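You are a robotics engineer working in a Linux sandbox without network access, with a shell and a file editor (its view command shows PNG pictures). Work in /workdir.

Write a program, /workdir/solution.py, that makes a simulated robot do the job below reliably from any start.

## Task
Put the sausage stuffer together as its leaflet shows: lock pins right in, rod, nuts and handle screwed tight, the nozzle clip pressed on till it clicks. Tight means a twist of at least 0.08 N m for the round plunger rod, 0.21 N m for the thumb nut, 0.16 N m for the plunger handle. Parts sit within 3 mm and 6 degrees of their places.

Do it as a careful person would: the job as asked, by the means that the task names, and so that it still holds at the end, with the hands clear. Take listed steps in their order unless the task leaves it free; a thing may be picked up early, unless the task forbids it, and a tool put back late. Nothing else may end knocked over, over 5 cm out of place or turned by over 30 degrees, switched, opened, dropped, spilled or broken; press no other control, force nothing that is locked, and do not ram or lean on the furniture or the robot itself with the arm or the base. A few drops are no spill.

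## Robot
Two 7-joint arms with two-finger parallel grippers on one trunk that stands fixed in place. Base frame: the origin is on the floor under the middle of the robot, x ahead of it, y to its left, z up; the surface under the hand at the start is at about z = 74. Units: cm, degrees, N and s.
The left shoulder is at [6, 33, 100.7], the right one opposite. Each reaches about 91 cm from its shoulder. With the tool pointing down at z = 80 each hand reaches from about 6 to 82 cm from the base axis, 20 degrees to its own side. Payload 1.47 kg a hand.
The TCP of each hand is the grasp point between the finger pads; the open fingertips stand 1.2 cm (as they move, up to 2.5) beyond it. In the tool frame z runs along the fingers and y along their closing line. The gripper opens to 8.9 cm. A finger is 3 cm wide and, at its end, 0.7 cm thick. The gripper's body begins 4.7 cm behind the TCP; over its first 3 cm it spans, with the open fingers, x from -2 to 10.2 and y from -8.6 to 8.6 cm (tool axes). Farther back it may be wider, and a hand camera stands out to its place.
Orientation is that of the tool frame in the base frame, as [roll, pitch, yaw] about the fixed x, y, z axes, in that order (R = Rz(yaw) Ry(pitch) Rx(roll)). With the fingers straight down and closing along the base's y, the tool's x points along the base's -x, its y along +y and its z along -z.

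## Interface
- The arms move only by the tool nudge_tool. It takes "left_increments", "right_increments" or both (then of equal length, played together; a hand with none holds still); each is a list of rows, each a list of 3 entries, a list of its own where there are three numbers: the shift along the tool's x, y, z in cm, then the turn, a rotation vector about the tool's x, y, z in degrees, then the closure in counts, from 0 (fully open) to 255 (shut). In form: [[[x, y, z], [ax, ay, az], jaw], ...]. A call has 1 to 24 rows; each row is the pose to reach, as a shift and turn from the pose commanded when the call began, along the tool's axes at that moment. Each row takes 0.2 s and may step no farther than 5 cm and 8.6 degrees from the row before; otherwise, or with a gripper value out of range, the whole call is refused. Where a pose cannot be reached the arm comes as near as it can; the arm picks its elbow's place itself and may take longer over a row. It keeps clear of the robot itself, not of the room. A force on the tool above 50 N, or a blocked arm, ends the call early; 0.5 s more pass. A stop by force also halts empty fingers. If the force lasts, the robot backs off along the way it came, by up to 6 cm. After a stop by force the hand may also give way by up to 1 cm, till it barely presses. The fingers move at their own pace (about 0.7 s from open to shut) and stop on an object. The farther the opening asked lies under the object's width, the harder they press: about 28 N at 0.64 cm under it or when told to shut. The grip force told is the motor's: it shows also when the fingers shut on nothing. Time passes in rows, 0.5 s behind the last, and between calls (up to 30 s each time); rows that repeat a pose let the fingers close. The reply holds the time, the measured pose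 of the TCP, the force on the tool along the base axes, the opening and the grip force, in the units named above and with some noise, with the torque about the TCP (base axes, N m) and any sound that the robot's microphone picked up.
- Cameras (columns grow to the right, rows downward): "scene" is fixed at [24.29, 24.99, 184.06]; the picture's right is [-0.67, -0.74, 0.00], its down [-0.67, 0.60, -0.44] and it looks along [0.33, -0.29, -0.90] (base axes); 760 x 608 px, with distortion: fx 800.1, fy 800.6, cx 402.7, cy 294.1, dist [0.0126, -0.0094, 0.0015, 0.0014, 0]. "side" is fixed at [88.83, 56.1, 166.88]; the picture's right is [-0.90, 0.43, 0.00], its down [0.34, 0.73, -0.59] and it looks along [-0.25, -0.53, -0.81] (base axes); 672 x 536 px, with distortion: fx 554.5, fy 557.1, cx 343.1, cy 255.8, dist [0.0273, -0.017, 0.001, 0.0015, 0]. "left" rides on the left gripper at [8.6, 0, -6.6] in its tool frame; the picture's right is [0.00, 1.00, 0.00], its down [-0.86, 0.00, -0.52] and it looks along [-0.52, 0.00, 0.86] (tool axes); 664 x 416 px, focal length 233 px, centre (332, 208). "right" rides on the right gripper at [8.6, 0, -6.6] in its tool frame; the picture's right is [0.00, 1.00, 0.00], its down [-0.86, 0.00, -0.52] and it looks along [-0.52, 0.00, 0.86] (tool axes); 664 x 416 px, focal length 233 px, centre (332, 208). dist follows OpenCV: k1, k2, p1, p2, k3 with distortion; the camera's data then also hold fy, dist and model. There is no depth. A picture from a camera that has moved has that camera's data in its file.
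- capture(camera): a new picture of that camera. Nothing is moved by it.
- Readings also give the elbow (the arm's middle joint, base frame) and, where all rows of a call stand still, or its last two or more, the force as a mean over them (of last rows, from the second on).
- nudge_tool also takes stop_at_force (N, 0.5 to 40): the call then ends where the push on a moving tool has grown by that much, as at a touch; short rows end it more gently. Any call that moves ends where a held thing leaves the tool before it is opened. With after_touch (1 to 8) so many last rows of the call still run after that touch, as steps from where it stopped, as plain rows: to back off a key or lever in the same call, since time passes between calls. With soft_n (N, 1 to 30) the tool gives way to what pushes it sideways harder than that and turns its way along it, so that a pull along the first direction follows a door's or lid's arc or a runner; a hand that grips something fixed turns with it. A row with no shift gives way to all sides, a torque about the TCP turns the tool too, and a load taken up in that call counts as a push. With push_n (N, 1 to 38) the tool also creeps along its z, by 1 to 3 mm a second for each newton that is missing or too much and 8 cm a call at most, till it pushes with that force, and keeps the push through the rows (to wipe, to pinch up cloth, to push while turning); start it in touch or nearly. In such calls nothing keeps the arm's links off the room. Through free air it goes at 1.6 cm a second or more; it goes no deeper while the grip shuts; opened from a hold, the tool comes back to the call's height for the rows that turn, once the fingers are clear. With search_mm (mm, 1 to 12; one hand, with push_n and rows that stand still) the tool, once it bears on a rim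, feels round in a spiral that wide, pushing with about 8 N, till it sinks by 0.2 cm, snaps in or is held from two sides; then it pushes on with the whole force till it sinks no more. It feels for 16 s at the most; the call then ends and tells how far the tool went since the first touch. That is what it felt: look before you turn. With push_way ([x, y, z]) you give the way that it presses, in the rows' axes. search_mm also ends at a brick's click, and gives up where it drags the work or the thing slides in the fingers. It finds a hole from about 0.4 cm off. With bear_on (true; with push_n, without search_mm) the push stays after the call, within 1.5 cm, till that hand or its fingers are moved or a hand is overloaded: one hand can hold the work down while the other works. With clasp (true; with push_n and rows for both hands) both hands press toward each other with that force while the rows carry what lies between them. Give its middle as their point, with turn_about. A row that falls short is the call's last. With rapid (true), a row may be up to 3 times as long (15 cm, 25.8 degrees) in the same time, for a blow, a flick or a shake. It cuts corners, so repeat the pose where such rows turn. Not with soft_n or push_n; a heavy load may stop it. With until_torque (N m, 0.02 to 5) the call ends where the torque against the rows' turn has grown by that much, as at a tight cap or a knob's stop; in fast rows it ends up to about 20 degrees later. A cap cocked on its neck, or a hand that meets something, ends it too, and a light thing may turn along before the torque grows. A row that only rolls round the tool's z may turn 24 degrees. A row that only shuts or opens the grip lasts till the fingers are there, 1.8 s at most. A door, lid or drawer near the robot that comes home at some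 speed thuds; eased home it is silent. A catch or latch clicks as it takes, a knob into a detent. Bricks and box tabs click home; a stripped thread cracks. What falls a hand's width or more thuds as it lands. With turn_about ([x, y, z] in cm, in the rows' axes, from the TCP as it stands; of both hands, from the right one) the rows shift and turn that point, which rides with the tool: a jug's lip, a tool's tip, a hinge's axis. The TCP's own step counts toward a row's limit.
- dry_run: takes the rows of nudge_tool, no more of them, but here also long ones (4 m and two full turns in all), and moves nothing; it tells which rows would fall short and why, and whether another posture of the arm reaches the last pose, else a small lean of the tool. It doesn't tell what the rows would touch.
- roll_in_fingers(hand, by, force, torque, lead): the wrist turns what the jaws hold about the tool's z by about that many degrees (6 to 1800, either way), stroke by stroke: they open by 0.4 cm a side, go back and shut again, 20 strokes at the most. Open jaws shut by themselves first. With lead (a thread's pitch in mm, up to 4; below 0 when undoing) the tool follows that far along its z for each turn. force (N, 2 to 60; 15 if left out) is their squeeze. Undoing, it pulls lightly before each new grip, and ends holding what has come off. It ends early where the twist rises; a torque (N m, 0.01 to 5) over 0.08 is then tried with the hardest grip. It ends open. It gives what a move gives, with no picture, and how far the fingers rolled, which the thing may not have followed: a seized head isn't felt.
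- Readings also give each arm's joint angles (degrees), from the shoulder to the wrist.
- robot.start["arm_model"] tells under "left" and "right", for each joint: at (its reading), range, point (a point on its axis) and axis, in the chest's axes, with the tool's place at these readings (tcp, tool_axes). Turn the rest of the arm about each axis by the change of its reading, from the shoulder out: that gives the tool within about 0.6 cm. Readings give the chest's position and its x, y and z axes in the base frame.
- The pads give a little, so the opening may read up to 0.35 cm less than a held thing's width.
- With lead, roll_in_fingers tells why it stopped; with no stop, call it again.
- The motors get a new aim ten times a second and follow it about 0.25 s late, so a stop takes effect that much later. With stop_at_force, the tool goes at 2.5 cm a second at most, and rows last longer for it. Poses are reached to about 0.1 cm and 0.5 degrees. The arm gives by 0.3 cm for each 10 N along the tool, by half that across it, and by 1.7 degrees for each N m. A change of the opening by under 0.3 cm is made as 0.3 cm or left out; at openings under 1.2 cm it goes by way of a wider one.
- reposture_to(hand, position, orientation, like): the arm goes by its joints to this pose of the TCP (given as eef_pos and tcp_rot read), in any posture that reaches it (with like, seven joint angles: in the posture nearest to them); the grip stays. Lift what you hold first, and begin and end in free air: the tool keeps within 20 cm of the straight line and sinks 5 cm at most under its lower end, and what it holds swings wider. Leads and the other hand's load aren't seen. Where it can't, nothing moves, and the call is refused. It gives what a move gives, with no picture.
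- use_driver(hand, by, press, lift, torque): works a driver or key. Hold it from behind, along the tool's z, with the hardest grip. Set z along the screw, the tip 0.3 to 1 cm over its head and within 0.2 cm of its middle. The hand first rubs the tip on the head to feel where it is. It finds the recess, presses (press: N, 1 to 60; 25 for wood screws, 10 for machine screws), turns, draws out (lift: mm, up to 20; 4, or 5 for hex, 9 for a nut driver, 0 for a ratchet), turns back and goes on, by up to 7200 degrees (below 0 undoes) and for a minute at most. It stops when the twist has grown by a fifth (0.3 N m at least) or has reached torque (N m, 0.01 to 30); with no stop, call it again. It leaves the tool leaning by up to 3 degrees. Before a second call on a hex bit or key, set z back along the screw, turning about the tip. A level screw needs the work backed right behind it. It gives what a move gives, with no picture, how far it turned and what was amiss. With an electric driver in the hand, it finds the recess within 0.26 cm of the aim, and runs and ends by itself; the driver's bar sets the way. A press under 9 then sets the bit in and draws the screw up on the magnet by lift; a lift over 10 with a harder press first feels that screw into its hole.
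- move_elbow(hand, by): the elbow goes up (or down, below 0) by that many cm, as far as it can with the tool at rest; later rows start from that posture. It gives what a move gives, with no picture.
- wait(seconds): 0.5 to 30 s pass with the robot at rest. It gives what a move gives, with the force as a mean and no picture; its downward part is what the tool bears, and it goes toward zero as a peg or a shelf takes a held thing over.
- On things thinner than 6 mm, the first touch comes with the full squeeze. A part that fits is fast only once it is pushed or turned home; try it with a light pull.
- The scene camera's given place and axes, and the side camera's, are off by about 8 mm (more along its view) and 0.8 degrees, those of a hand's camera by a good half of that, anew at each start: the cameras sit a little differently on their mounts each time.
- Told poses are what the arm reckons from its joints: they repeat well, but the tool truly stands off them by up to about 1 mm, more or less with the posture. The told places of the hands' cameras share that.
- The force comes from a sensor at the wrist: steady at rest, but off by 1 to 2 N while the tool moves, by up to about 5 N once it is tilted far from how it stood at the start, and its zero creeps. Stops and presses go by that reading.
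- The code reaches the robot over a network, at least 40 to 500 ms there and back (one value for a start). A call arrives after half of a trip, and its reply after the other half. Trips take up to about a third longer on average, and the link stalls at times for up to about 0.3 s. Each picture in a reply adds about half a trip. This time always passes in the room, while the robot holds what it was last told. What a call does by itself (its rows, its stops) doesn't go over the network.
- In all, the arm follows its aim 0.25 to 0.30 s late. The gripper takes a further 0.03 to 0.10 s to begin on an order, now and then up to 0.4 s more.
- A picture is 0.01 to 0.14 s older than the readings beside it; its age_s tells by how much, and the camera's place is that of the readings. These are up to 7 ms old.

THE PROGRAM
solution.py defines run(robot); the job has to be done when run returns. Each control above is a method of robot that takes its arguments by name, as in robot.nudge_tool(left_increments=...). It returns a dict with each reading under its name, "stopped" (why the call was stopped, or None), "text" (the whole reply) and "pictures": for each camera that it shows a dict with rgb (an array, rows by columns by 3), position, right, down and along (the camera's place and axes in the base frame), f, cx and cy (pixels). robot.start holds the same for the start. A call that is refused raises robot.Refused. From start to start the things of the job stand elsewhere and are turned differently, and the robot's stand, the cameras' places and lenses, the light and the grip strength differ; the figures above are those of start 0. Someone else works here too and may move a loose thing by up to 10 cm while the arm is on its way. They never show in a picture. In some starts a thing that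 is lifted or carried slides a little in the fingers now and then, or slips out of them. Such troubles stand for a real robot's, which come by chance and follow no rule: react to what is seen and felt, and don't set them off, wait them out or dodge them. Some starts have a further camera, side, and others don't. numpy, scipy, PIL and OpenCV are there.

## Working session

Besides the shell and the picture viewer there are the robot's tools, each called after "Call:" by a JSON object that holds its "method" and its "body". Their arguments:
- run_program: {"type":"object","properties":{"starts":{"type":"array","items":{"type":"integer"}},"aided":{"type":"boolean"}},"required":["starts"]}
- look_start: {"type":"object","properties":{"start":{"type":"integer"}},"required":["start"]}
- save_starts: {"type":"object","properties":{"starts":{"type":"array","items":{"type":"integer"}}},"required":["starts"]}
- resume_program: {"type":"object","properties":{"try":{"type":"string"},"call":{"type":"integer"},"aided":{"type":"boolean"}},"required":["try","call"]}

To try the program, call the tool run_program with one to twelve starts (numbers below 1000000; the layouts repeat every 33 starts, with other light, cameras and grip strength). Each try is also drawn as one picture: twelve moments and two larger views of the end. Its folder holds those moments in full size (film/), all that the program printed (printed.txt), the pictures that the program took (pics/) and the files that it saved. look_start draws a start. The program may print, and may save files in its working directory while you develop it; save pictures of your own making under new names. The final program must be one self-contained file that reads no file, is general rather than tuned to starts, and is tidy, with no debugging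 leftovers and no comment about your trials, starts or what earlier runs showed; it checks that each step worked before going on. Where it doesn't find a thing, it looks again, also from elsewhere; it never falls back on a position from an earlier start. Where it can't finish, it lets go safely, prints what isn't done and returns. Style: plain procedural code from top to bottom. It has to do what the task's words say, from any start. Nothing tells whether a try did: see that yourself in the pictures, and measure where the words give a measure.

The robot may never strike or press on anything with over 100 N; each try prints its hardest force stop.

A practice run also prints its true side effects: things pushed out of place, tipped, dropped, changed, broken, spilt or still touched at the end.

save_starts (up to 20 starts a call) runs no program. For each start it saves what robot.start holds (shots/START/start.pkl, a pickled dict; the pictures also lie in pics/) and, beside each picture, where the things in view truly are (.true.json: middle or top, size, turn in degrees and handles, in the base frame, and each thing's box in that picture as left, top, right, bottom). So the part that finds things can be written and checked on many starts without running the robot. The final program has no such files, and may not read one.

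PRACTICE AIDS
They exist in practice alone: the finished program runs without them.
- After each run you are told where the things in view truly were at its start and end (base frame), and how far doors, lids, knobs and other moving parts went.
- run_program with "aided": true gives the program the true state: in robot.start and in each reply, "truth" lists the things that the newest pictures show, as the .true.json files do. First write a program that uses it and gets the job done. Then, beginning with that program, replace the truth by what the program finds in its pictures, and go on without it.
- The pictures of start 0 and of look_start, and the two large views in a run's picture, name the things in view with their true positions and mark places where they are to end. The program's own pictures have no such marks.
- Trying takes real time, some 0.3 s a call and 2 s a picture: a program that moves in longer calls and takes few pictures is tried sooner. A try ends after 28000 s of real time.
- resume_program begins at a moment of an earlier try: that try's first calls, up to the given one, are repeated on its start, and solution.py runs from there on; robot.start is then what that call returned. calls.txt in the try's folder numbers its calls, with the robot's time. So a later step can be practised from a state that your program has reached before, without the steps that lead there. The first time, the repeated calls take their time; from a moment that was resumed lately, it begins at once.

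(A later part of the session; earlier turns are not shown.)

View /workdir/tmp/a.png

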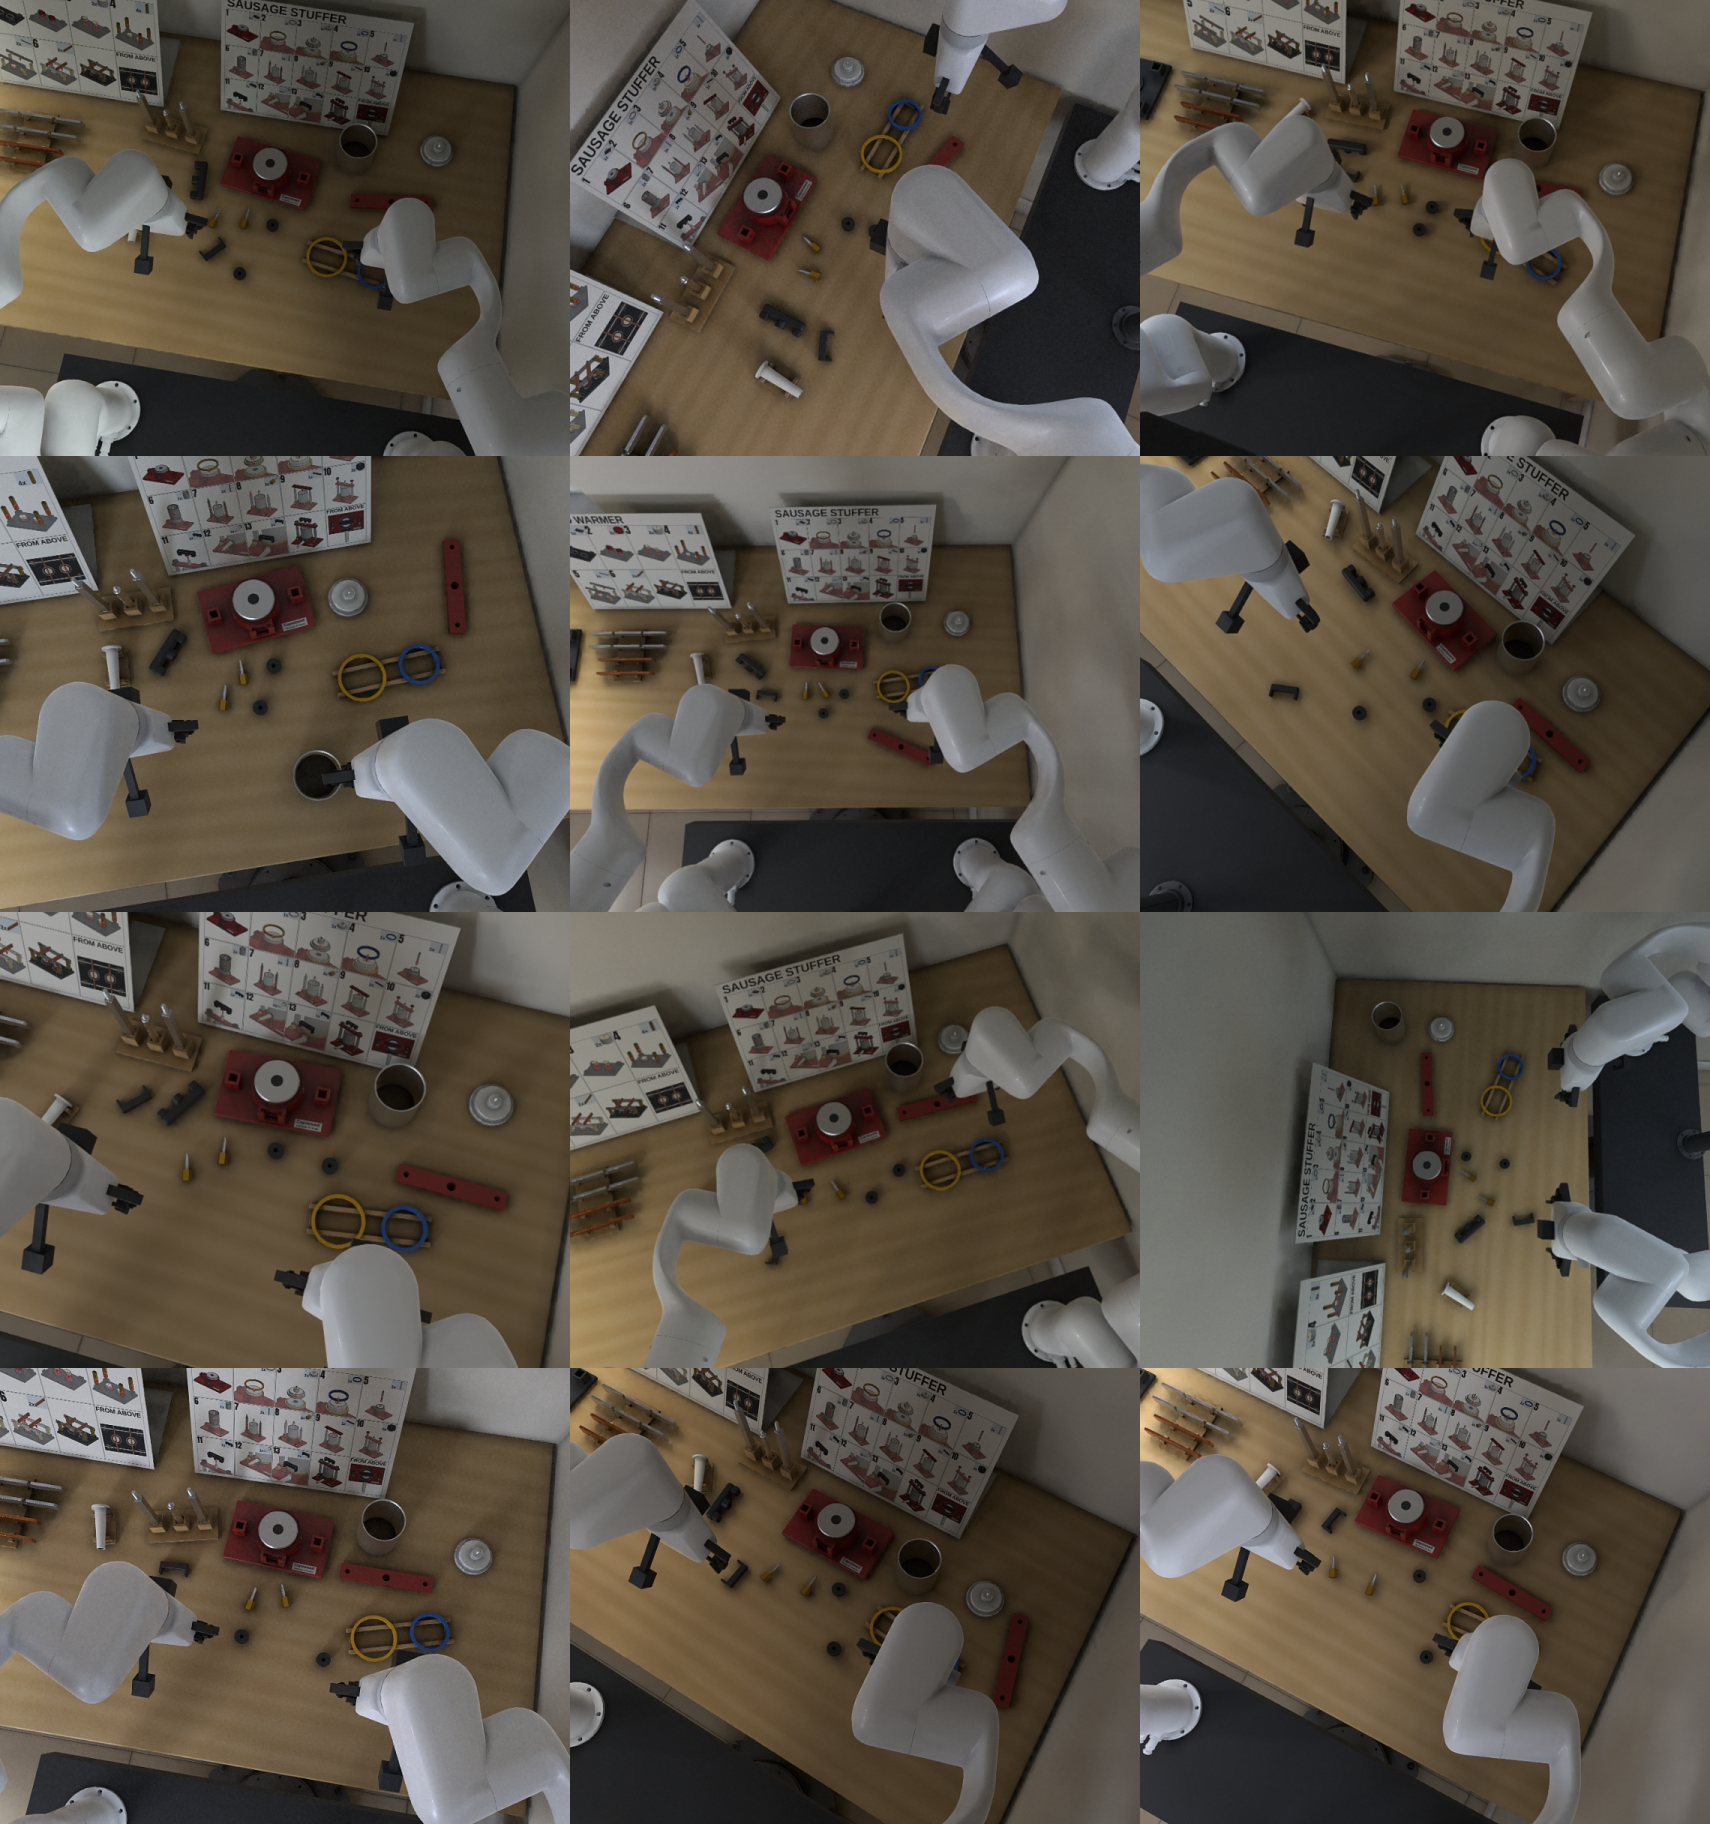

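```bash
cd /workdir; cat > dev/tr.py <<'E'
import pickle, json, glob, numpy as np
def truth(n):
    T=[]
    for f in sorted(glob.glob(f'/workdir/shots/{n}/pics/*.true.json')):
        for t in json.load(open(f))['things']:
            if not any(u['name']==t['name'] and u['centre']==t['centre'] for u in T): T.append(t)
    return T
E
cat > dev/c.py <<'E'
import sys; sys.path.insert(0,'dev')
from tr import *
import collections
D=collections.defaultdict(collections.Counter)
for n in list(range(36)):
    for t in truth(n):
        D[t['name']][(tuple(t['size']),t['tilt'],tuple(t['foot_top_z']))]+=1
    s=pickle.load(open(f'shots/{n}/start.pkl','rb'))
    if n<12: print(n,s['left_eef_pos'],s['left_tcp_rot'],s['right_eef_pos'],s['right_tcp_rot'],s['chest position'],[(c,p['rgb'].shape,p['f']) for c,p in s['pictures'].items()])
for k,v in D.items(): print(k,dict(v))
E
python3 dev/c.py
cat > solution.py <<'E'
import numpy as np, time, pickle, cv2
from scipy.spatial.transform import Rotation as Rot
def pose(r,h):
    return np.array(r[h+'_eef_pos'],float), Rot.from_euler('xyz',r[h+'_tcp_rot'],degrees=True).as_matrix()
DOWN=np.diag([-1.,1,-1])
def rz(a): return Rot.from_euler('z',a,degrees=True).as_matrix()
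def ry(a): return Rot.from_euler('y',a,degrees=True).as_matrix()
S={}
def go(robot,h,p,R,jaw=0,**kw):
    p0,R0=S[h]
    p=np.array(p,float)
    rv=Rot.from_matrix(R0.T@R).as_rotvec()
    n=int(max(np.ceil(np.linalg.norm(p-p0)/3),np.ceil(np.degrees(np.linalg.norm(rv))/7),1))
    poses=[(p0+(p-p0)*k/n,R0@Rot.from_rotvec(rv*k/n).as_matrix()) for k in range(1,n+1)]
    while poses:
        p0,R0=S[h]
        ch,poses=poses[:24],poses[24:]
        rows=[[list(R0.T@(a-p0)),list(Rot.from_matrix(R0.T@B).as_rotvec(degrees=True)),jaw] for a,B in ch]
        t=time.time()
        r=robot.nudge_tool(**{h+'_increments':rows},**kw)
        S[h]=ch[-1]
        a,B=pose(r,h)
        print('go',h,np.round(ch[-1][0],2),'err',np.round(a-ch[-1][0],2),np.round(Rot.from_matrix(B@ch[-1][1].T).as_rotvec(degrees=True),2),r['stopped'],list(r['pictures']),'real %.1f'%(time.time()-t),'t',r['t'],r[h+'_joint angles'])
    return r
N=[0]
def snap(robot,h,name):
    t=time.time()
    r=robot.capture(camera=h)
    pic=dict(r['pictures'][h])
    cv2.imwrite(f'{name}.png',pic['rgb'][:,:,::-1])
    pickle.dump({'pic':pic,'pose':pose(r,h) if h+'_eef_pos' in r else None,'keys':list(r)},open(f'{name}.pkl','wb'))
    print('snap',name,'real %.1f'%(time.time()-t))
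    return r
CAM=np.array([8.6,0,-6.6]); AL=np.array([-0.5165,0,0.8563])
def view(robot,h,target,dist,yaw,tilt,name):
    R=rz(yaw)@ry(-tilt)@DOWN
    p=np.array(target)-R@(AL*dist+CAM)
    go(robot,h,p,R)
    return snap(robot,h,name)
def run(robot):
    for h in ('left','right'): S[h]=pose(robot.start,h)
    print(robot.start['truth'][:2] if 'truth' in robot.start else None)
    r=go(robot,'left',[45,30,105],DOWN); print(r['text']); print(list(r))
    r=robot.capture(camera='left'); print(r['text'],list(r))
    print(robot.dry_run(left_increments=[[[-50,0,0],[0,0,0],0]])['text'])
    go(robot,'right',[45,-35,108],DOWN)
    view(robot,'left',[73.5,1.7,79],22,0,0,'base_a')
    view(robot,'left',[70,1.7,78],17,0,25,'base_b')
    view(robot,'left',[70,1.7,78],18,-30,10,'base_c')
    view(robot,'left',[73.5,1.7,79],24,0,-20,'base_d')
    go(robot,'left',[62,3,100],DOWN)
    view(robot,'left',[90,3,90],22,0,30,'leaf_a')
    view(robot,'left',[89,10,84],18,0,25,'leaf_b')
    view(robot,'left',[89,-6,84],18,0,25,'leaf_c')
    go(robot,'left',[55,15,102],DOWN)
    view(robot,'left',[73,24.5,85],22,0,40,'rack_a')
    view(robot,'left',[56,12,75],16,0,0,'pins_a')
    view(robot,'left',[60,28,75],17,0,0,'handle_a')
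    view(robot,'left',[72,38,77],18,0,10,'nozzle_a')
E
```

```text
0 [41.23, 21.04, 102.44] [-180.0, 0.0, -179.9] [40.88, -21.51, 108.74] [179.9, 0.0, 179.8] [0.01, 0.0, 100.71] [('scene', (608, 760, 3), 800.1), ('right', (416, 664, 3), 233.0), ('left', (416, 664, 3), 233.0), ('side', (536, 672, 3), 554.5)]
1 [40.64, 22.14, 108.54] [-180.0, 0.0, 180.0] [42.36, -18.62, 101.86] [180.0, 0.0, -179.9] [-0.01, -0.02, 100.7] [('scene', (608, 760, 3), 852.0), ('right', (416, 664, 3), 233.0), ('left', (416, 664, 3), 233.0), ('side', (536, 672, 3), 628.7)]
2 [35.15, 17.24, 109.79] [179.9, -0.1, -180.0] [42.23, -18.95, 102.0] [180.0, 0.0, -180.0] [0.0, 0.0, 100.7] [('scene', (608, 760, 3), 680.4), ('right', (416, 664, 3), 233.0), ('left', (416, 664, 3), 233.0), ('side', (536, 672, 3), 740.0)]
3 [37.7, 10.7, 107.63] [-180.0, 0.0, -179.9] [41.89, -19.68, 101.04] [180.0, 0.1, -179.9] [0.01, -0.0, 100.71] [('scene', (608, 760, 3), 852.0), ('right', (416, 664, 3), 233.0), ('left', (416, 664, 3), 233.0), ('side', (536, 672, 3), 740.0)]
4 [44.17, 13.75, 101.42] [180.0, 0.0, 180.0] [34.39, -18.82, 110.45] [180.0, -0.1, 179.9] [-0.01, -0.02, 100.7] [('scene', (608, 760, 3), 761.6), ('right', (416, 664, 3), 233.0), ('left', (416, 664, 3), 233.0), ('side', (536, 672, 3), 559.9)]
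5 [41.11, 21.15, 102.82] [180.0, -0.1, -179.9] [43.14, -16.73, 106.76] [-180.0, 0.1, 179.9] [0.01, -0.01, 100.71] [('scene', (608, 760, 3), 547.2), ('right', (416, 664, 3), 233.0), ('left', (416, 664, 3), 233.0), ('side', (536, 672, 3), 740.0)]
6 [43.99, 14.42, 101.63] [-180.0, 0.0, 180.0] [44.12, -26.67, 102.81] [-180.0, 0.0, 180.0] [-0.01, 0.01, 100.7] [('scene', (608, 760, 3), 669.1), ('right', (416, 664, 3), 233.0), ('left', (416, 664, 3), 233.0), ('side', (536, 672, 3), 533.3)]
7 [40.99, 21.45, 107.07] [-180.0, -0.1, -179.9] [36.91, -13.12, 109.69] [180.0, 0.4, 180.0] [-0.0, -0.0, 100.69] [('scene', (608, 760, 3), 852.0), ('right', (416, 664, 3), 233.0), ('left', (416, 664, 3), 233.0), ('side', (536, 672, 3), 740.0)]
8 [43.97, 14.31, 105.32] [179.9, -0.1, 179.9] [55.39, -29.38, 100.91] [180.0, 0.1, 180.0] [-0.01, 0.0, 100.66] [('scene', (608, 760, 3), 852.0), ('right', (416, 664, 3), 233.0), ('left', (416, 664, 3), 233.0), ('side', (536, 672, 3), 740.0)]
9 [40.06, 23.13, 108.12] [-179.9, -0.1, -179.8] [38.1, -9.13, 107.9] [-179.9, -0.1, 179.9] [0.01, 0.0, 100.7] [('scene', (608, 760, 3), 528.1), ('right', (416, 664, 3), 233.0), ('left', (416, 664, 3), 233.0), ('side', (536, 672, 3), 665.2)]
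10 [41.97, 19.43, 101.74] [-180.0, 0.0, -180.0] [36.41, -14.42, 110.45] [-180.0, 0.0, 180.0] [0.01, 0.0, 100.69] [('scene', (608, 760, 3), 737.6), ('right', (416, 664, 3), 233.0), ('left', (416, 664, 3), 233.0), ('side', (536, 672, 3), 528.7)]
11 [42.2, 19.06, 100.56] [180.0, 0.0, -180.0] [40.55, -22.33, 103.39] [180.0, 0.0, -180.0] [0.01, 0.01, 100.71] [('scene', (608, 760, 3), 707.7), ('right', (416, 664, 3), 233.0), ('left', (416, 664, 3), 233.0), ('side', (536, 672, 3), 740.0)]
stuffer base {((21.6, 13.2, 7.4), 0, (74.0, 81.4)): 36}
yellow gasket {((9.4, 9.4, 0.6), 0, (75.2, 75.8)): 36}
white piston {((7.9, 7.9, 4.6), 0, (74.0, 78.6)): 36}
blue seal {((8.0, 8.0, 0.8), 0, (75.2, 76.0)): 36}
steel barrel {((8.7, 8.7, 10.0), 0, (74.0, 84.0)): 36}
square post {((1.4, 1.4, 19.1), 0, (74.8, 93.9)): 72}
lock pin {((1.9, 1.6, 5.0), 90, (74.0, 75.6)): 72}
red crossbar {((19.6, 3.2, 1.4), 0, (74.0, 75.4)): 36}
white nozzle {((3.6, 3.6, 9.2), 90, (74.9, 78.7)): 36}
thumb nut {((3.0, 2.9, 1.8), 0, (74.0, 75.8)): 72}
round plunger rod {((1.4, 1.4, 12.7), 0, (74.8, 87.5)): 36}
plunger handle {((9.6, 2.2, 3.2), 90, (74.0, 76.2)): 34, ((9.6, 2.2, 3.2), 0, (74.0, 77.2)): 2}
nozzle clip {((5.9, 1.4, 2.8), 90, (74.0, 75.4)): 36}
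```

Call:
{"method": "run_program", "body": {"starts": [0], "aided": true}}

```text
start 0: the program ran to its end; ended at 36 s after 28 calls; force stops 1, the hardest at 50 N; side effects: stuffer post0 is still touched; stuffer post1 is still touched; picture: runs/003_start0/film.png
truly, at the start (base frame, cm): stuffer base middle [73.5, 1.7, 77.7], turned -81.0 degrees; yellow gasket middle [58.2, -20.8, 75.5], turned -91.0 degrees; white piston middle [83.3, -35.8, 76.3], turned 152.0 degrees; blue seal middle [58.0, -32.3, 75.6], turned -91.0 degrees; steel barrel middle [72.4, -18.0, 79.0], turned -99.0 degrees; square post middle [73.9, 29.5, 84.3], turned -99.0 degrees; lock pin middle [58.4, 16.3, 74.8], turned -97.0 degrees; square post middle [72.4, 19.6, 84.3], turned -99.0 degrees; lock pin middle [54.8, 7.5, 74.8], turned -111.0 degrees; red crossbar middle [45.2, -16.4, 74.7], turned -64.0 degrees; white nozzle middle [72.5, 37.5, 76.8], turned -99.0 degrees; thumb nut middle [43.9, 7.3, 74.9], turned -24.0 degrees; thumb nut middle [56.5, -2.5, 74.9], turned 45.0 degrees; round plunger rod middle [73.1, 24.5, 81.1], turned -99.0 degrees; plunger handle middle [65.2, 28.0, 75.1], turned 88.0 degrees; nozzle clip middle [55.1, 28.6, 74.7], turned -105.0 degrees
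truly, at the end (base frame, cm): stuffer base middle [73.5, 1.7, 77.7], turned -81.0 degrees; yellow gasket middle [58.2, -20.8, 75.5], turned -91.0 degrees; white piston middle [83.3, -35.8, 76.3], turned 152.0 degrees; blue seal middle [58.0, -32.3, 75.6], turned -91.0 degrees; steel barrel middle [72.4, -18.0, 79.0], turned -99.0 degrees; square post middle [76.2, 30.4, 84.4], turned -102.0 degrees; lock pin middle [58.3, 16.2, 74.8], turned -105.0 degrees; square post middle [73.8, 20.3, 84.4], turned -102.0 degrees; lock pin middle [54.8, 7.5, 74.8], turned -111.0 degrees; red crossbar middle [45.2, -16.4, 74.7], turned -64.0 degrees; white nozzle middle [72.5, 37.5, 76.8], turned -99.0 degrees; thumb nut middle [43.9, 7.3, 74.9], turned -24.0 degrees; thumb nut middle [56.5, -2.5, 74.9], turned 45.0 degrees; round plunger rod middle [74.5, 25.1, 81.2], turned -102.0 degrees; plunger handle middle [67.0, 25.8, 75.1], turned 87.0 degrees; nozzle clip middle [55.1, 28.6, 74.7], turned -105.0 degrees
s stretched; short by 23.6 cm and 0.0 degrees; no clear posture reaches the last pose from here)
go right [ 45. -35. 108.] err [ 0.05 -0.01  0.  ] [ 0.2  0.1 -0.1] None [] real 1.2 t 3.7 [50.9, -24.9, -42.9, 115.1, -16.6, 84.0, -167.3]
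go left [70.74  1.7  91.24] err [-1.04  1.01  0.45] [-0.  -0.   0.1] None [] real 3.2 t 7.3 [27.8, 67.0, -13.1, 21.2, 12.1, 92.3, -156.8]
snap base_a real 1.3
go left [66.47  1.7  85.14] err [-1.02  1.07  0.5 ] [-0.09  0.1  -0.24] None [] real 1.7 t 9.4 [48.1, 33.8, -21.7, 100.4, -2.0, 26.2, -146.5]
snap base_b real 0.8
go left [68.08  2.81 86.56] err [-1.05  1.05  0.54] [-0.02 -0.22 -0.18] None [] real 1.5 t 11.6 [9.4, 40.3, 21.8, 81.4, -16.9, 51.2, -175.6]
snap base_c real 0.8
go left [74.7   1.7  93.41] err [-5.04  1.75 -3.67] [ -4.8  -17.53 -17.57] None [] real 1.7 t 13.6 [20.5, 66.9, 16.5, 24.8, -12.9, 90.9, -170.7]
snap base_d real 1.1
go left [ 62.   3. 100.] err [-5.35  6.18 -7.9 ] [ -4.66 -17.87 -17.65] None [] real 2.3 t 16.1 [2.2, 9.4, 23.7, 120.7, -7.9, 32.5, -166.9]
go left [81.49  3.   99.22] err [-6.89  0.53 -1.86] [ -4.59 -17.7  -17.37] None [] real 2.3 t 18.4 [15.8, 31.2, 6.2, 95.4, -32.5, 6.3, -146.5]
snap leaf_a real 0.9
go left [84.64 10.   91.69] err [-2.9  -1.69 -0.78] [ -4.86 -17.76 -17.44] None [] real 2.3 t 21.0 [4.2, 48.1, 17.2, 77.8, -28.2, 13.5, -161.3]
snap leaf_b real 1.2
go left [84.64 -6.   91.69] err [-7.82 -0.88 -0.32] [ -4.52 -17.4  -17.51] None [] real 2.1 t 23.2 [25.4, 50.3, 6.1, 69.6, -30.4, 19.9, -144.7]
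snap leaf_c real 0.9
go left [ 55.  15. 102.] err [ -1.59   7.79 -10.63] [ -4.77 -17.45 -17.48] None [] real 3.6 t 27.1 [-90.3, 16.1, 101.9, 135.7, -21.8, 31.7, -171.0]
go left [63.02 24.5  92.6 ] err [ 3.25  3.9  -7.96] [ -4.85 -17.59 -17.43] None [] real 2.8 t 29.9 [-5.2, 34.0, -2.7, 129.9, -34.1, -44.9, -165.4]
snap rack_a real 1.3
go left [56.34 12.   82.1 ] err [ 4.59  5.21 -6.23] [ -3.21 -20.73 -17.4 ] None [] real 2.0 t 32.2 [-6.9, 32.6, 19.0, 120.8, -42.0, 9.7, -149.9]
snap pins_a real 1.1
go left [59.82 28.   82.96] err [ 1.57 -9.91 -6.74] [ -5.47 -19.46 -18.61] stopped in row 3 (left hand): the force on the tool passed its limit at 50 N (the readings are from after the stop); the commanded pose is now the measured one [] real 2.1 t 33.7 [-15.1, 34.0, 26.4, 120.1, -38.9, 12.0, -157.0]
snap handle_a real 0.8
go left [69.78 38.   85.56] err [  2.93 -12.9   -4.43] [ -5.72 -19.23 -18.68] None [] real 2.1 t 35.7 [-32.1, 46.3, 39.9, 102.2, -46.8, 16.9, -164.8]
snap nozzle_a real 0.9
```

```bash
cd /workdir; ls runs/003_start0 runs/003_start0/*/; head -c 4500 runs/003_start0/printed.txt; head -8 runs/003_start0/calls.txt | cut -c1-300; python3 -c "
import cv2,numpy as np
d='runs/003_start0/'
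ims=[cv2.resize(cv2.imread(d+n+'.png'),None,fx=1.4,fy=1.4,interpolation=cv2.INTER_CUBIC) for n in 'base_a base_b base_c leaf_a leaf_b leaf_c'.split()]
cv2.imwrite('tmp/a.png',np.vstack([np.hstack(ims[i:i+2]) for i in range(0,6,2)]))"
```

```text
runs/003_start0:
base_a.pkl
base_a.png
base_b.pkl
base_b.png
base_c.pkl
base_c.png
base_d.pkl
base_d.png
calls.txt
film
film.png
handle_a.pkl
handle_a.png
leaf_a.pkl
leaf_a.png
leaf_b.pkl
leaf_b.png
leaf_c.pkl
leaf_c.png
nozzle_a.pkl
nozzle_a.png
pics
pins_a.pkl
pins_a.png
printed.txt
rack_a.pkl
rack_a.png
solution.py

runs/003_start0/film/:
00_0s.png
01_7s.png
02_7s.png
03_14s.png
04_14s.png
05_21s.png
06_21s.png
07_27s.png
08_27s.png
09_32s.png
10_32s.png
11_36s.png

runs/003_start0/pics/:
000_left.json
000_left.png
000_right.json
000_right.png
000_scene.json
000_scene.png
000_side.json
000_side.png
002_left.json
002_left.png
007_left.json
007_left.png
009_left.json
009_left.png
011_left.json
011_left.png
014_left.json
014_left.png
017_left.json
017_left.png
020_left.json
020_left.png
022_left.json
022_left.png
026_left.json
026_left.png
029_left.json
029_left.png
031_left.json
031_left.png
033_left.json
033_left.png
[{'name': 'stuffer base', 'centre': [73.5, 1.7, 77.7], 'size': [21.6, 13.2, 7.4], 'yaw': -81.0, 'tilt': 0, 'foot_top_z': [74.0, 81.4]}, {'name': 'yellow gasket', 'centre': [58.2, -20.8, 75.5], 'size': [9.4, 9.4, 0.6], 'yaw': -91.0, 'tilt': 0, 'foot_top_z': [75.2, 75.8]}]
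go left [ 45.  30. 105.] err [-0.02  0.04  0.03] [-0.1  0.1  0.1] None [] real 1.0 t 1.5 [33.6, -19.1, -25.0, 120.5, -8.1, 77.0, -168.3]
t: 1.5
left_eef_pos: [44.98, 30.04, 105.03]
left_tcp_rot: [-179.9, -0.1, -179.9]
left_wrist_force: [0.1, 0.0, 0.2]
left_torque: [0.0, 0.01, -0.01]
left_grip_width: 8.89
left_grip_force: 0.1
left_joint angles: [33.6, -19.1, -25.0, 120.5, -8.1, 77.0, -168.3]
left_elbow: [2.99, 37.7, 129.88]
right_eef_pos: [40.89, -21.51, 108.74]
right_tcp_rot: [179.9, 0.0, 179.8]
right_wrist_force: [0.0, 0.0, 0.0]
right_torque: [0.0, -0.01, 0.0]
right_grip_width: 8.89
right_grip_force: 0.1
right_joint angles: [56.1, -25.4, -29.5, 118.0, -12.2, 84.6, -149.6]
right_elbow: [3.4, -41.51, 129.08]
left joints allow a turn about the tool's z of: [10.0, -360.0]
chest position: [0.01, 0.0, 100.71]
chest axes: [[1.0, 0.0, -0.0001], [0.0, 1.0, 0.0], [0.0001, 0.0, 1.0]]
['stopped', 'text', 't', 'left_eef_pos', 'left_tcp_rot', 'left_wrist_force', 'left_torque', 'left_grip_width', 'left_grip_force', 'left_joint angles', 'left_elbow', 'right_eef_pos', 'right_tcp_rot', 'right_wrist_force', 'right_torque', 'right_grip_width', 'right_grip_force', 'right_joint angles', 'right_elbow', "left joints allow a turn about the tool's z of", 'chest position', 'chest axes', 'truth', 'pictures']
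taken ['stopped', 'text', 'taken', 'truth', 'pictures']
left hand would fall short: row 1 (row 1: the arm is stretched; short by 23.6 cm and 0.0 degrees; no clear posture reaches the last pose from here)
go right [ 45. -35. 108.] err [ 0.05 -0.01  0.  ] [ 0.2  0.1 -0.1] None [] real 1.2 t 3.7 [50.9, -24.9, -42.9, 115.1, -16.6, 84.0, -167.3]
go left [70.74  1.7  91.24] err [-1.04  1.01  0.45] [-0.  -0.   0.1] None [] real 3.2 t 7.3 [27.8, 67.0, -13.1, 21.2, 12.1, 92.3, -156.8]
snap base_a real 1.3
go left [66.47  1.7  85.14] err [-1.02  1.07  0.5 ] [-0.09  0.1  -0.24] None [] real 1.7 t 9.4 [48.1, 33.8, -21.7, 100.4, -2.0, 26.2, -146.5]
snap base_b real 0.8
go left [68.08  2.81 86.56] err [-1.05  1.05  0.54] [-0.02 -0.22 -0.18] None [] real 1.5 t 11.6 [9.4, 40.3, 21.8, 81.4, -16.9, 51.2, -175.6]
snap base_c real 0.8
go left [74.7   1.7  93.41] err [-5.04  1.75 -3.67] [ -4.8  -17.53 -17.57] None [] real 1.7 t 13.6 [20.5, 66.9, 16.5, 24.8, -12.9, 90.9, -170.7]
snap base_d real 1.1
go left [ 62.   3. 100.] err [-5.35  6.18 -7.9 ] [ -4.66 -17.87 -17.65] None [] real 2.3 t 16.1 [2.2, 9.4, 23.7, 120.7, -7.9, 32.5, -166.9]
go left [81.49  3.   99.22] err [-6.89  0.53 -1.86] [ -4.59 -17.7  -17.37] None [] real 2.3 t 18.4 [15.8, 31.2, 6.2, 95.4, -32.5, 6.3, -146.5]
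snap leaf_a real 0.9
go left [84.64 10.   91.69] err [-2.9  -1.69 -0.78] [ -4.86 -17.76 -17.44] None [] real 2.3 t 21.0 [4.2, 48.1, 17.2, 77.8, -28.2, 13.5, -161.3]
snap leaf_b real 1.2
go left [84.64 -6.   91.69] err [-7.82 -0.88 -0.32] [ -4.52 -17.4  -17.51] None [] real 2.1 t 23.2 [25.4, 50.3, 6.1, 69.6, -30.4, 19.9, -144.7]
snap leaf_c real 0.9
go left [ 55.  15. 102.] err [ -1.59   7.79 -10.63] [ -4.77 -17.45 -17.48] None [] real 3.6 t 27.1 [-90.3, 16.1, 101.9, 135.7, -21.8, 31.7, -171.0]
go left [63.02 24.5  92.6 ] err [ 3.25  3.9  -7.96] [ -4.85 -17.59 -17.43] None [] real 2.8 t 29.9 [-5.2, 34.0, -2.7, 129.9, -34.1, -44.9, -165.4]
snap rack_a real 1.3
go left [56.34 12.   82.1 ] err [ 4.59  5.21 -6.23] [ -3.21 -20.73 -17.4 ] None [] real 2.0 t 32.2 [-6.9, 32.6, 19.0, 120.8, -42.0, 9.7, -149.9]
snap pins_a real 1.1
go left [59.82 28.   82.96] err [ 1.57 -9.91 -6.74] [ -5.47 -19.46 -18.61] stopped in row 3 (left hand): the force on the tool passed its limit at 50 N (the readings are from after the stop); the commanded pose is now the measured one [] real 2.1 t 33.7 [-15.1, 34.0, 26.4, 120.1, -38.9, 12.0, -157.0]
snap handle_a real 0.8
go left [69.78 38.   85.56] err [  2.93 -12.9   -4.43] [ -5.72 -19.23 -18.68] None [] real 2.1 t 35.7 [-32.1, 46.3, 39.9, 102.2, -46.8, 16.9, -164.8]
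snap nozzle_a real 0.9
1 1.5 s nudge_tool
2 1.7 s capture
3 1.9 s dry_run
4 3.7 s nudge_tool
5 7.3 s nudge_tool
6 7.5 s capture
7 9.4 s nudge_tool
8 9.7 s capture
```

View /workdir/tmp/a.png

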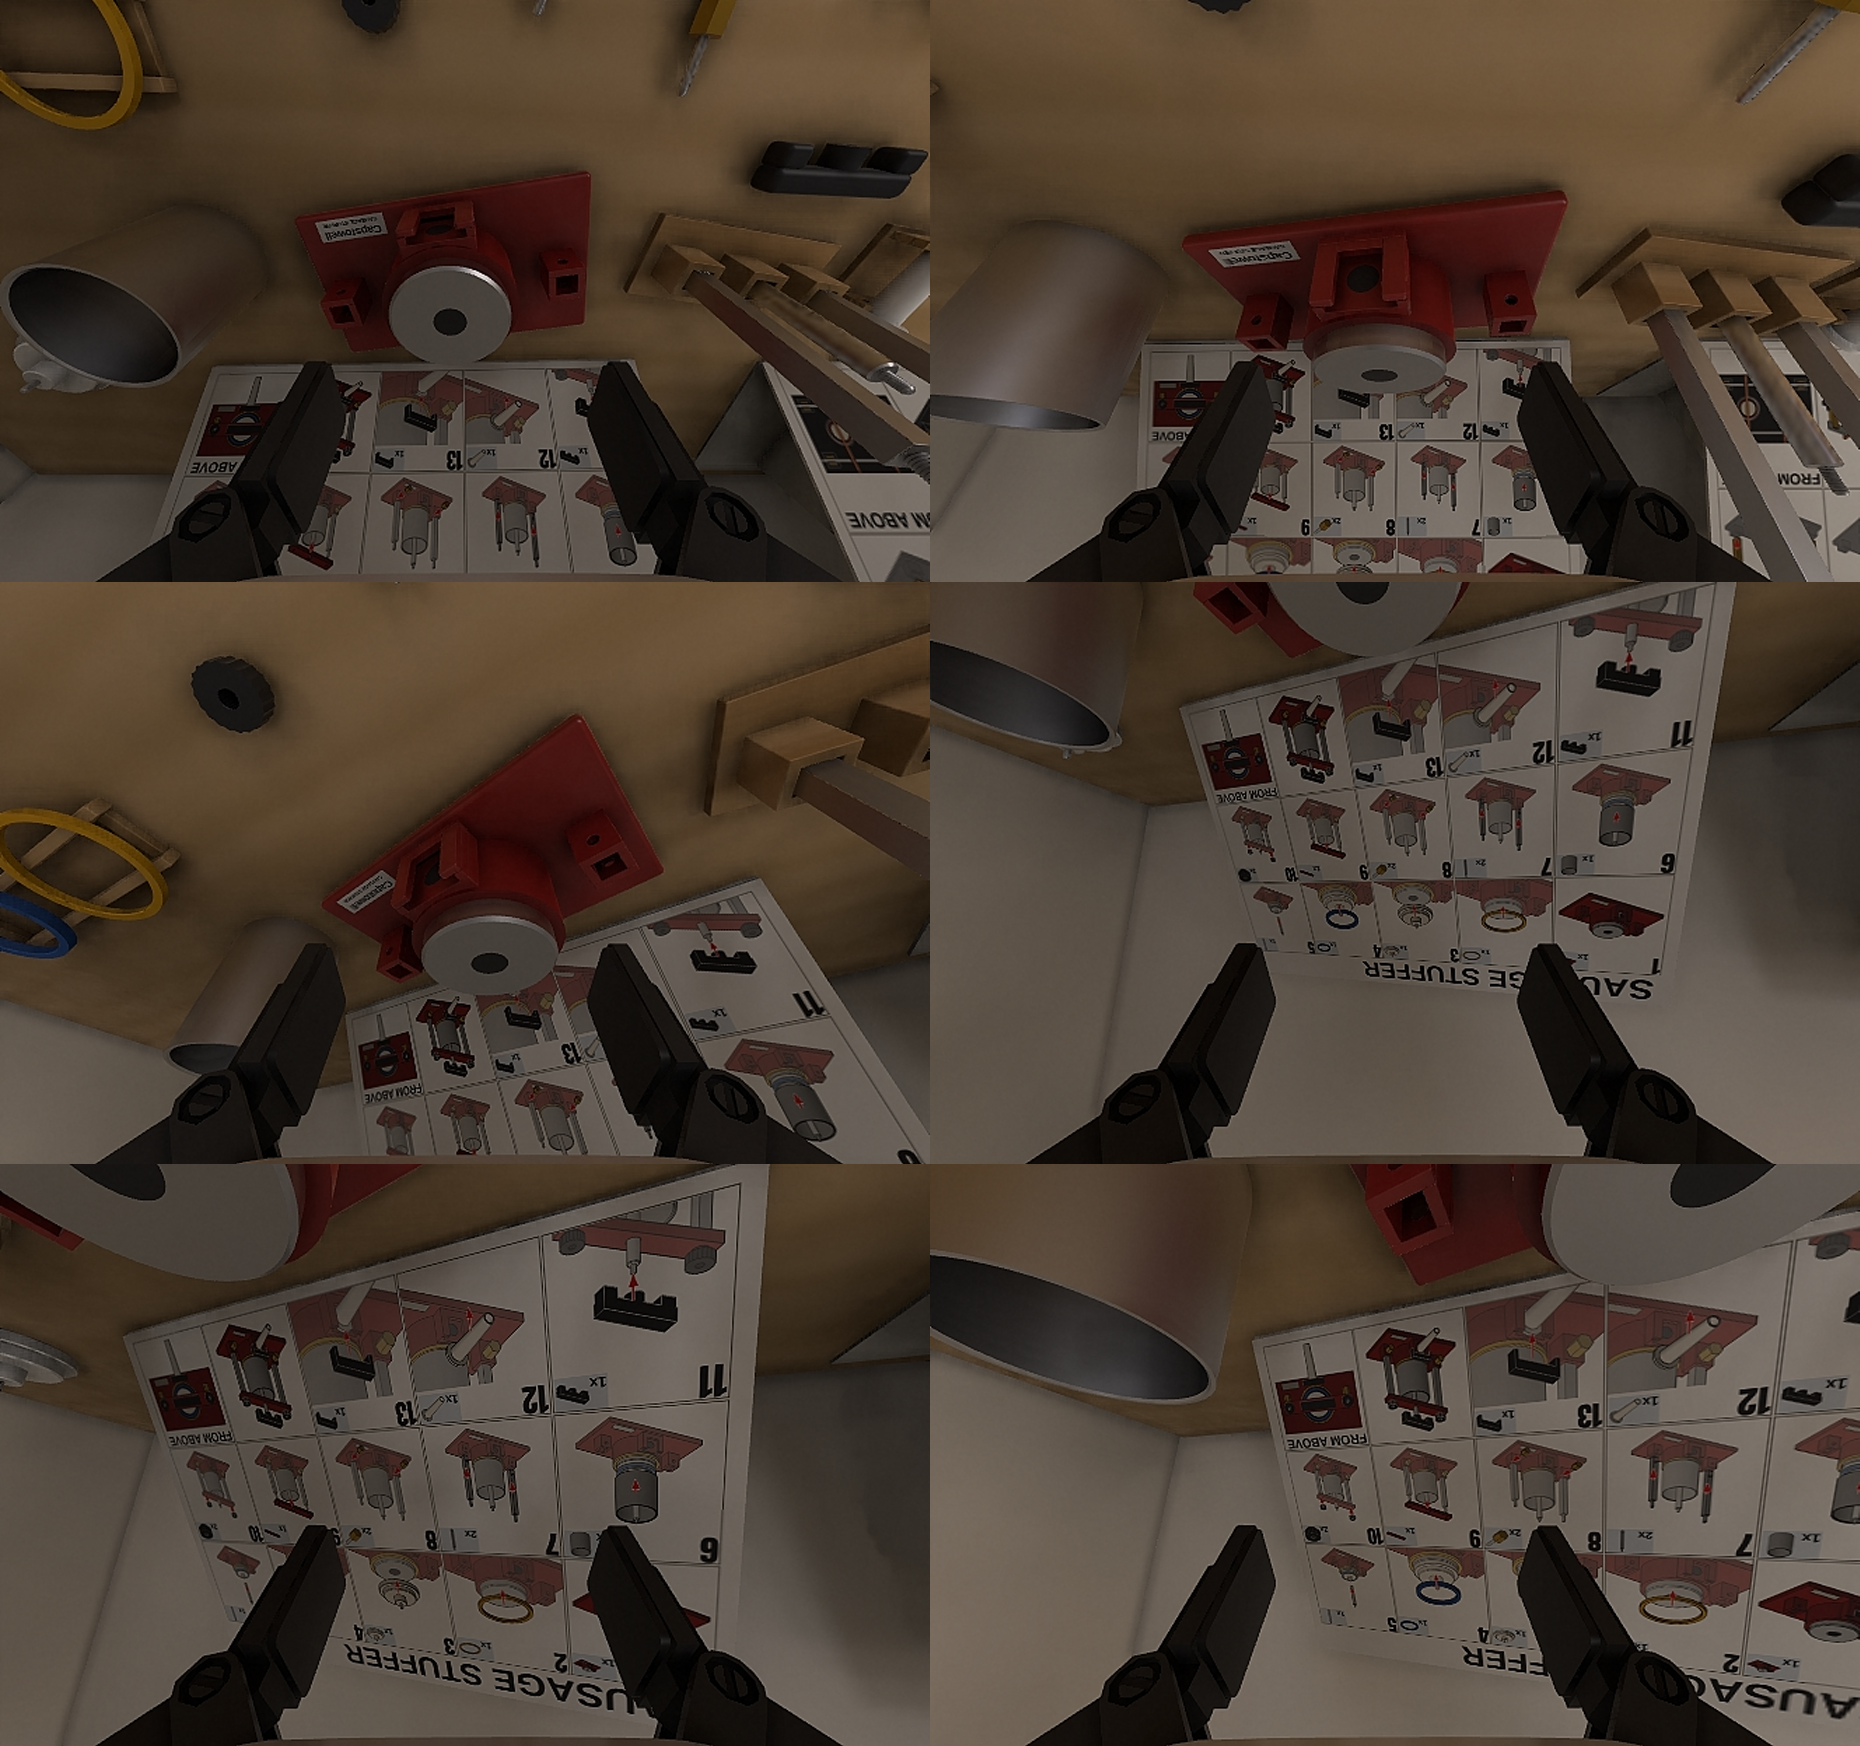

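```bash
cd /workdir; cat > dev/k.py <<'E'
import pickle, numpy as np
from scipy.spatial.transform import Rotation as Rot
np.set_printoptions(precision=3,suppress=True,linewidth=160)
s=pickle.load(open('shots/0/start.pkl','rb'))
for h in ('left','right'):
    m=s['arm_model'][h]
    at=np.radians(m['at']);P=np.array(m['point']);A=np.array(m['axis']);A/=np.linalg.norm(A,axis=1)[:,None]
    R=np.eye(3);t=np.zeros(3)
    print(h)
    for i in range(7):
        print(i,R@P[i]+t,R@A[i])
        Ri=Rot.from_rotvec(-at[i]*A[i]).as_matrix()
        t=R@(P[i]-Ri@P[i])+t;R=R@Ri
    print(R@m['tcp']+t);print(R@np.array(m['tool_axes']).T)
E
python3 dev/k.py;  python3 -c "
import cv2,numpy as np
ims=[cv2.resize(cv2.imread(f'shots/{n}/pics/000_{c}.png'),(640,512),interpolation=cv2.INTER_AREA) for n,c in [(27,'scene'),(27,'side'),(15,'scene'),(15,'side'),(9,'side'),(5,'side')]]
cv2.imwrite('tmp/a.png',cv2.convertScaleAbs(np.vstack([np.hstack(ims[i:i+2]) for i in range(0,6,2)]),alpha=1.3))"
```

```text
left
0 [ 6. 33.  0.] [ 0.  0. -1.]
1 [ 6. 33.  0.] [0. 1. 0.]
2 [ 5.998 32.997 29.301] [ 0. -0. -1.]
3 [11.251 32.996 29.298] [-0.  1.  0.]
4 [ 3.505 32.995 63.545] [-0.  0. -1.]
5 [ 3.505 32.995 63.545] [-0.  1.  0.]
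6 [-4.099 32.995 73.242] [ 0.  0. -1.]
[-4.101 32.994 88.222]
[[-1.  0. -0.]
 [-0. -1. -0.]
 [-0. -0.  1.]]
right
0 [  6. -33.   0.] [0. 0. 1.]
1 [  6. -33.   0.] [0. 1. 0.]
2 [  5.995 -33.001  29.299] [-0.  0.  1.]
3 [ 11.249 -32.998  29.294] [-0.  1. -0.]
4 [  3.496 -33.001  63.54 ] [-0. -0.  1.]
5 [  3.496 -33.001  63.54 ] [-0.  1.  0.]
6 [ -4.102 -33.005  73.239] [-0.  0.  1.]
[ -4.1   -33.006  88.219]
[[-1.  0. -0.]
 [-0. -1.  0.]
 [-0.  0.  1.]]
```

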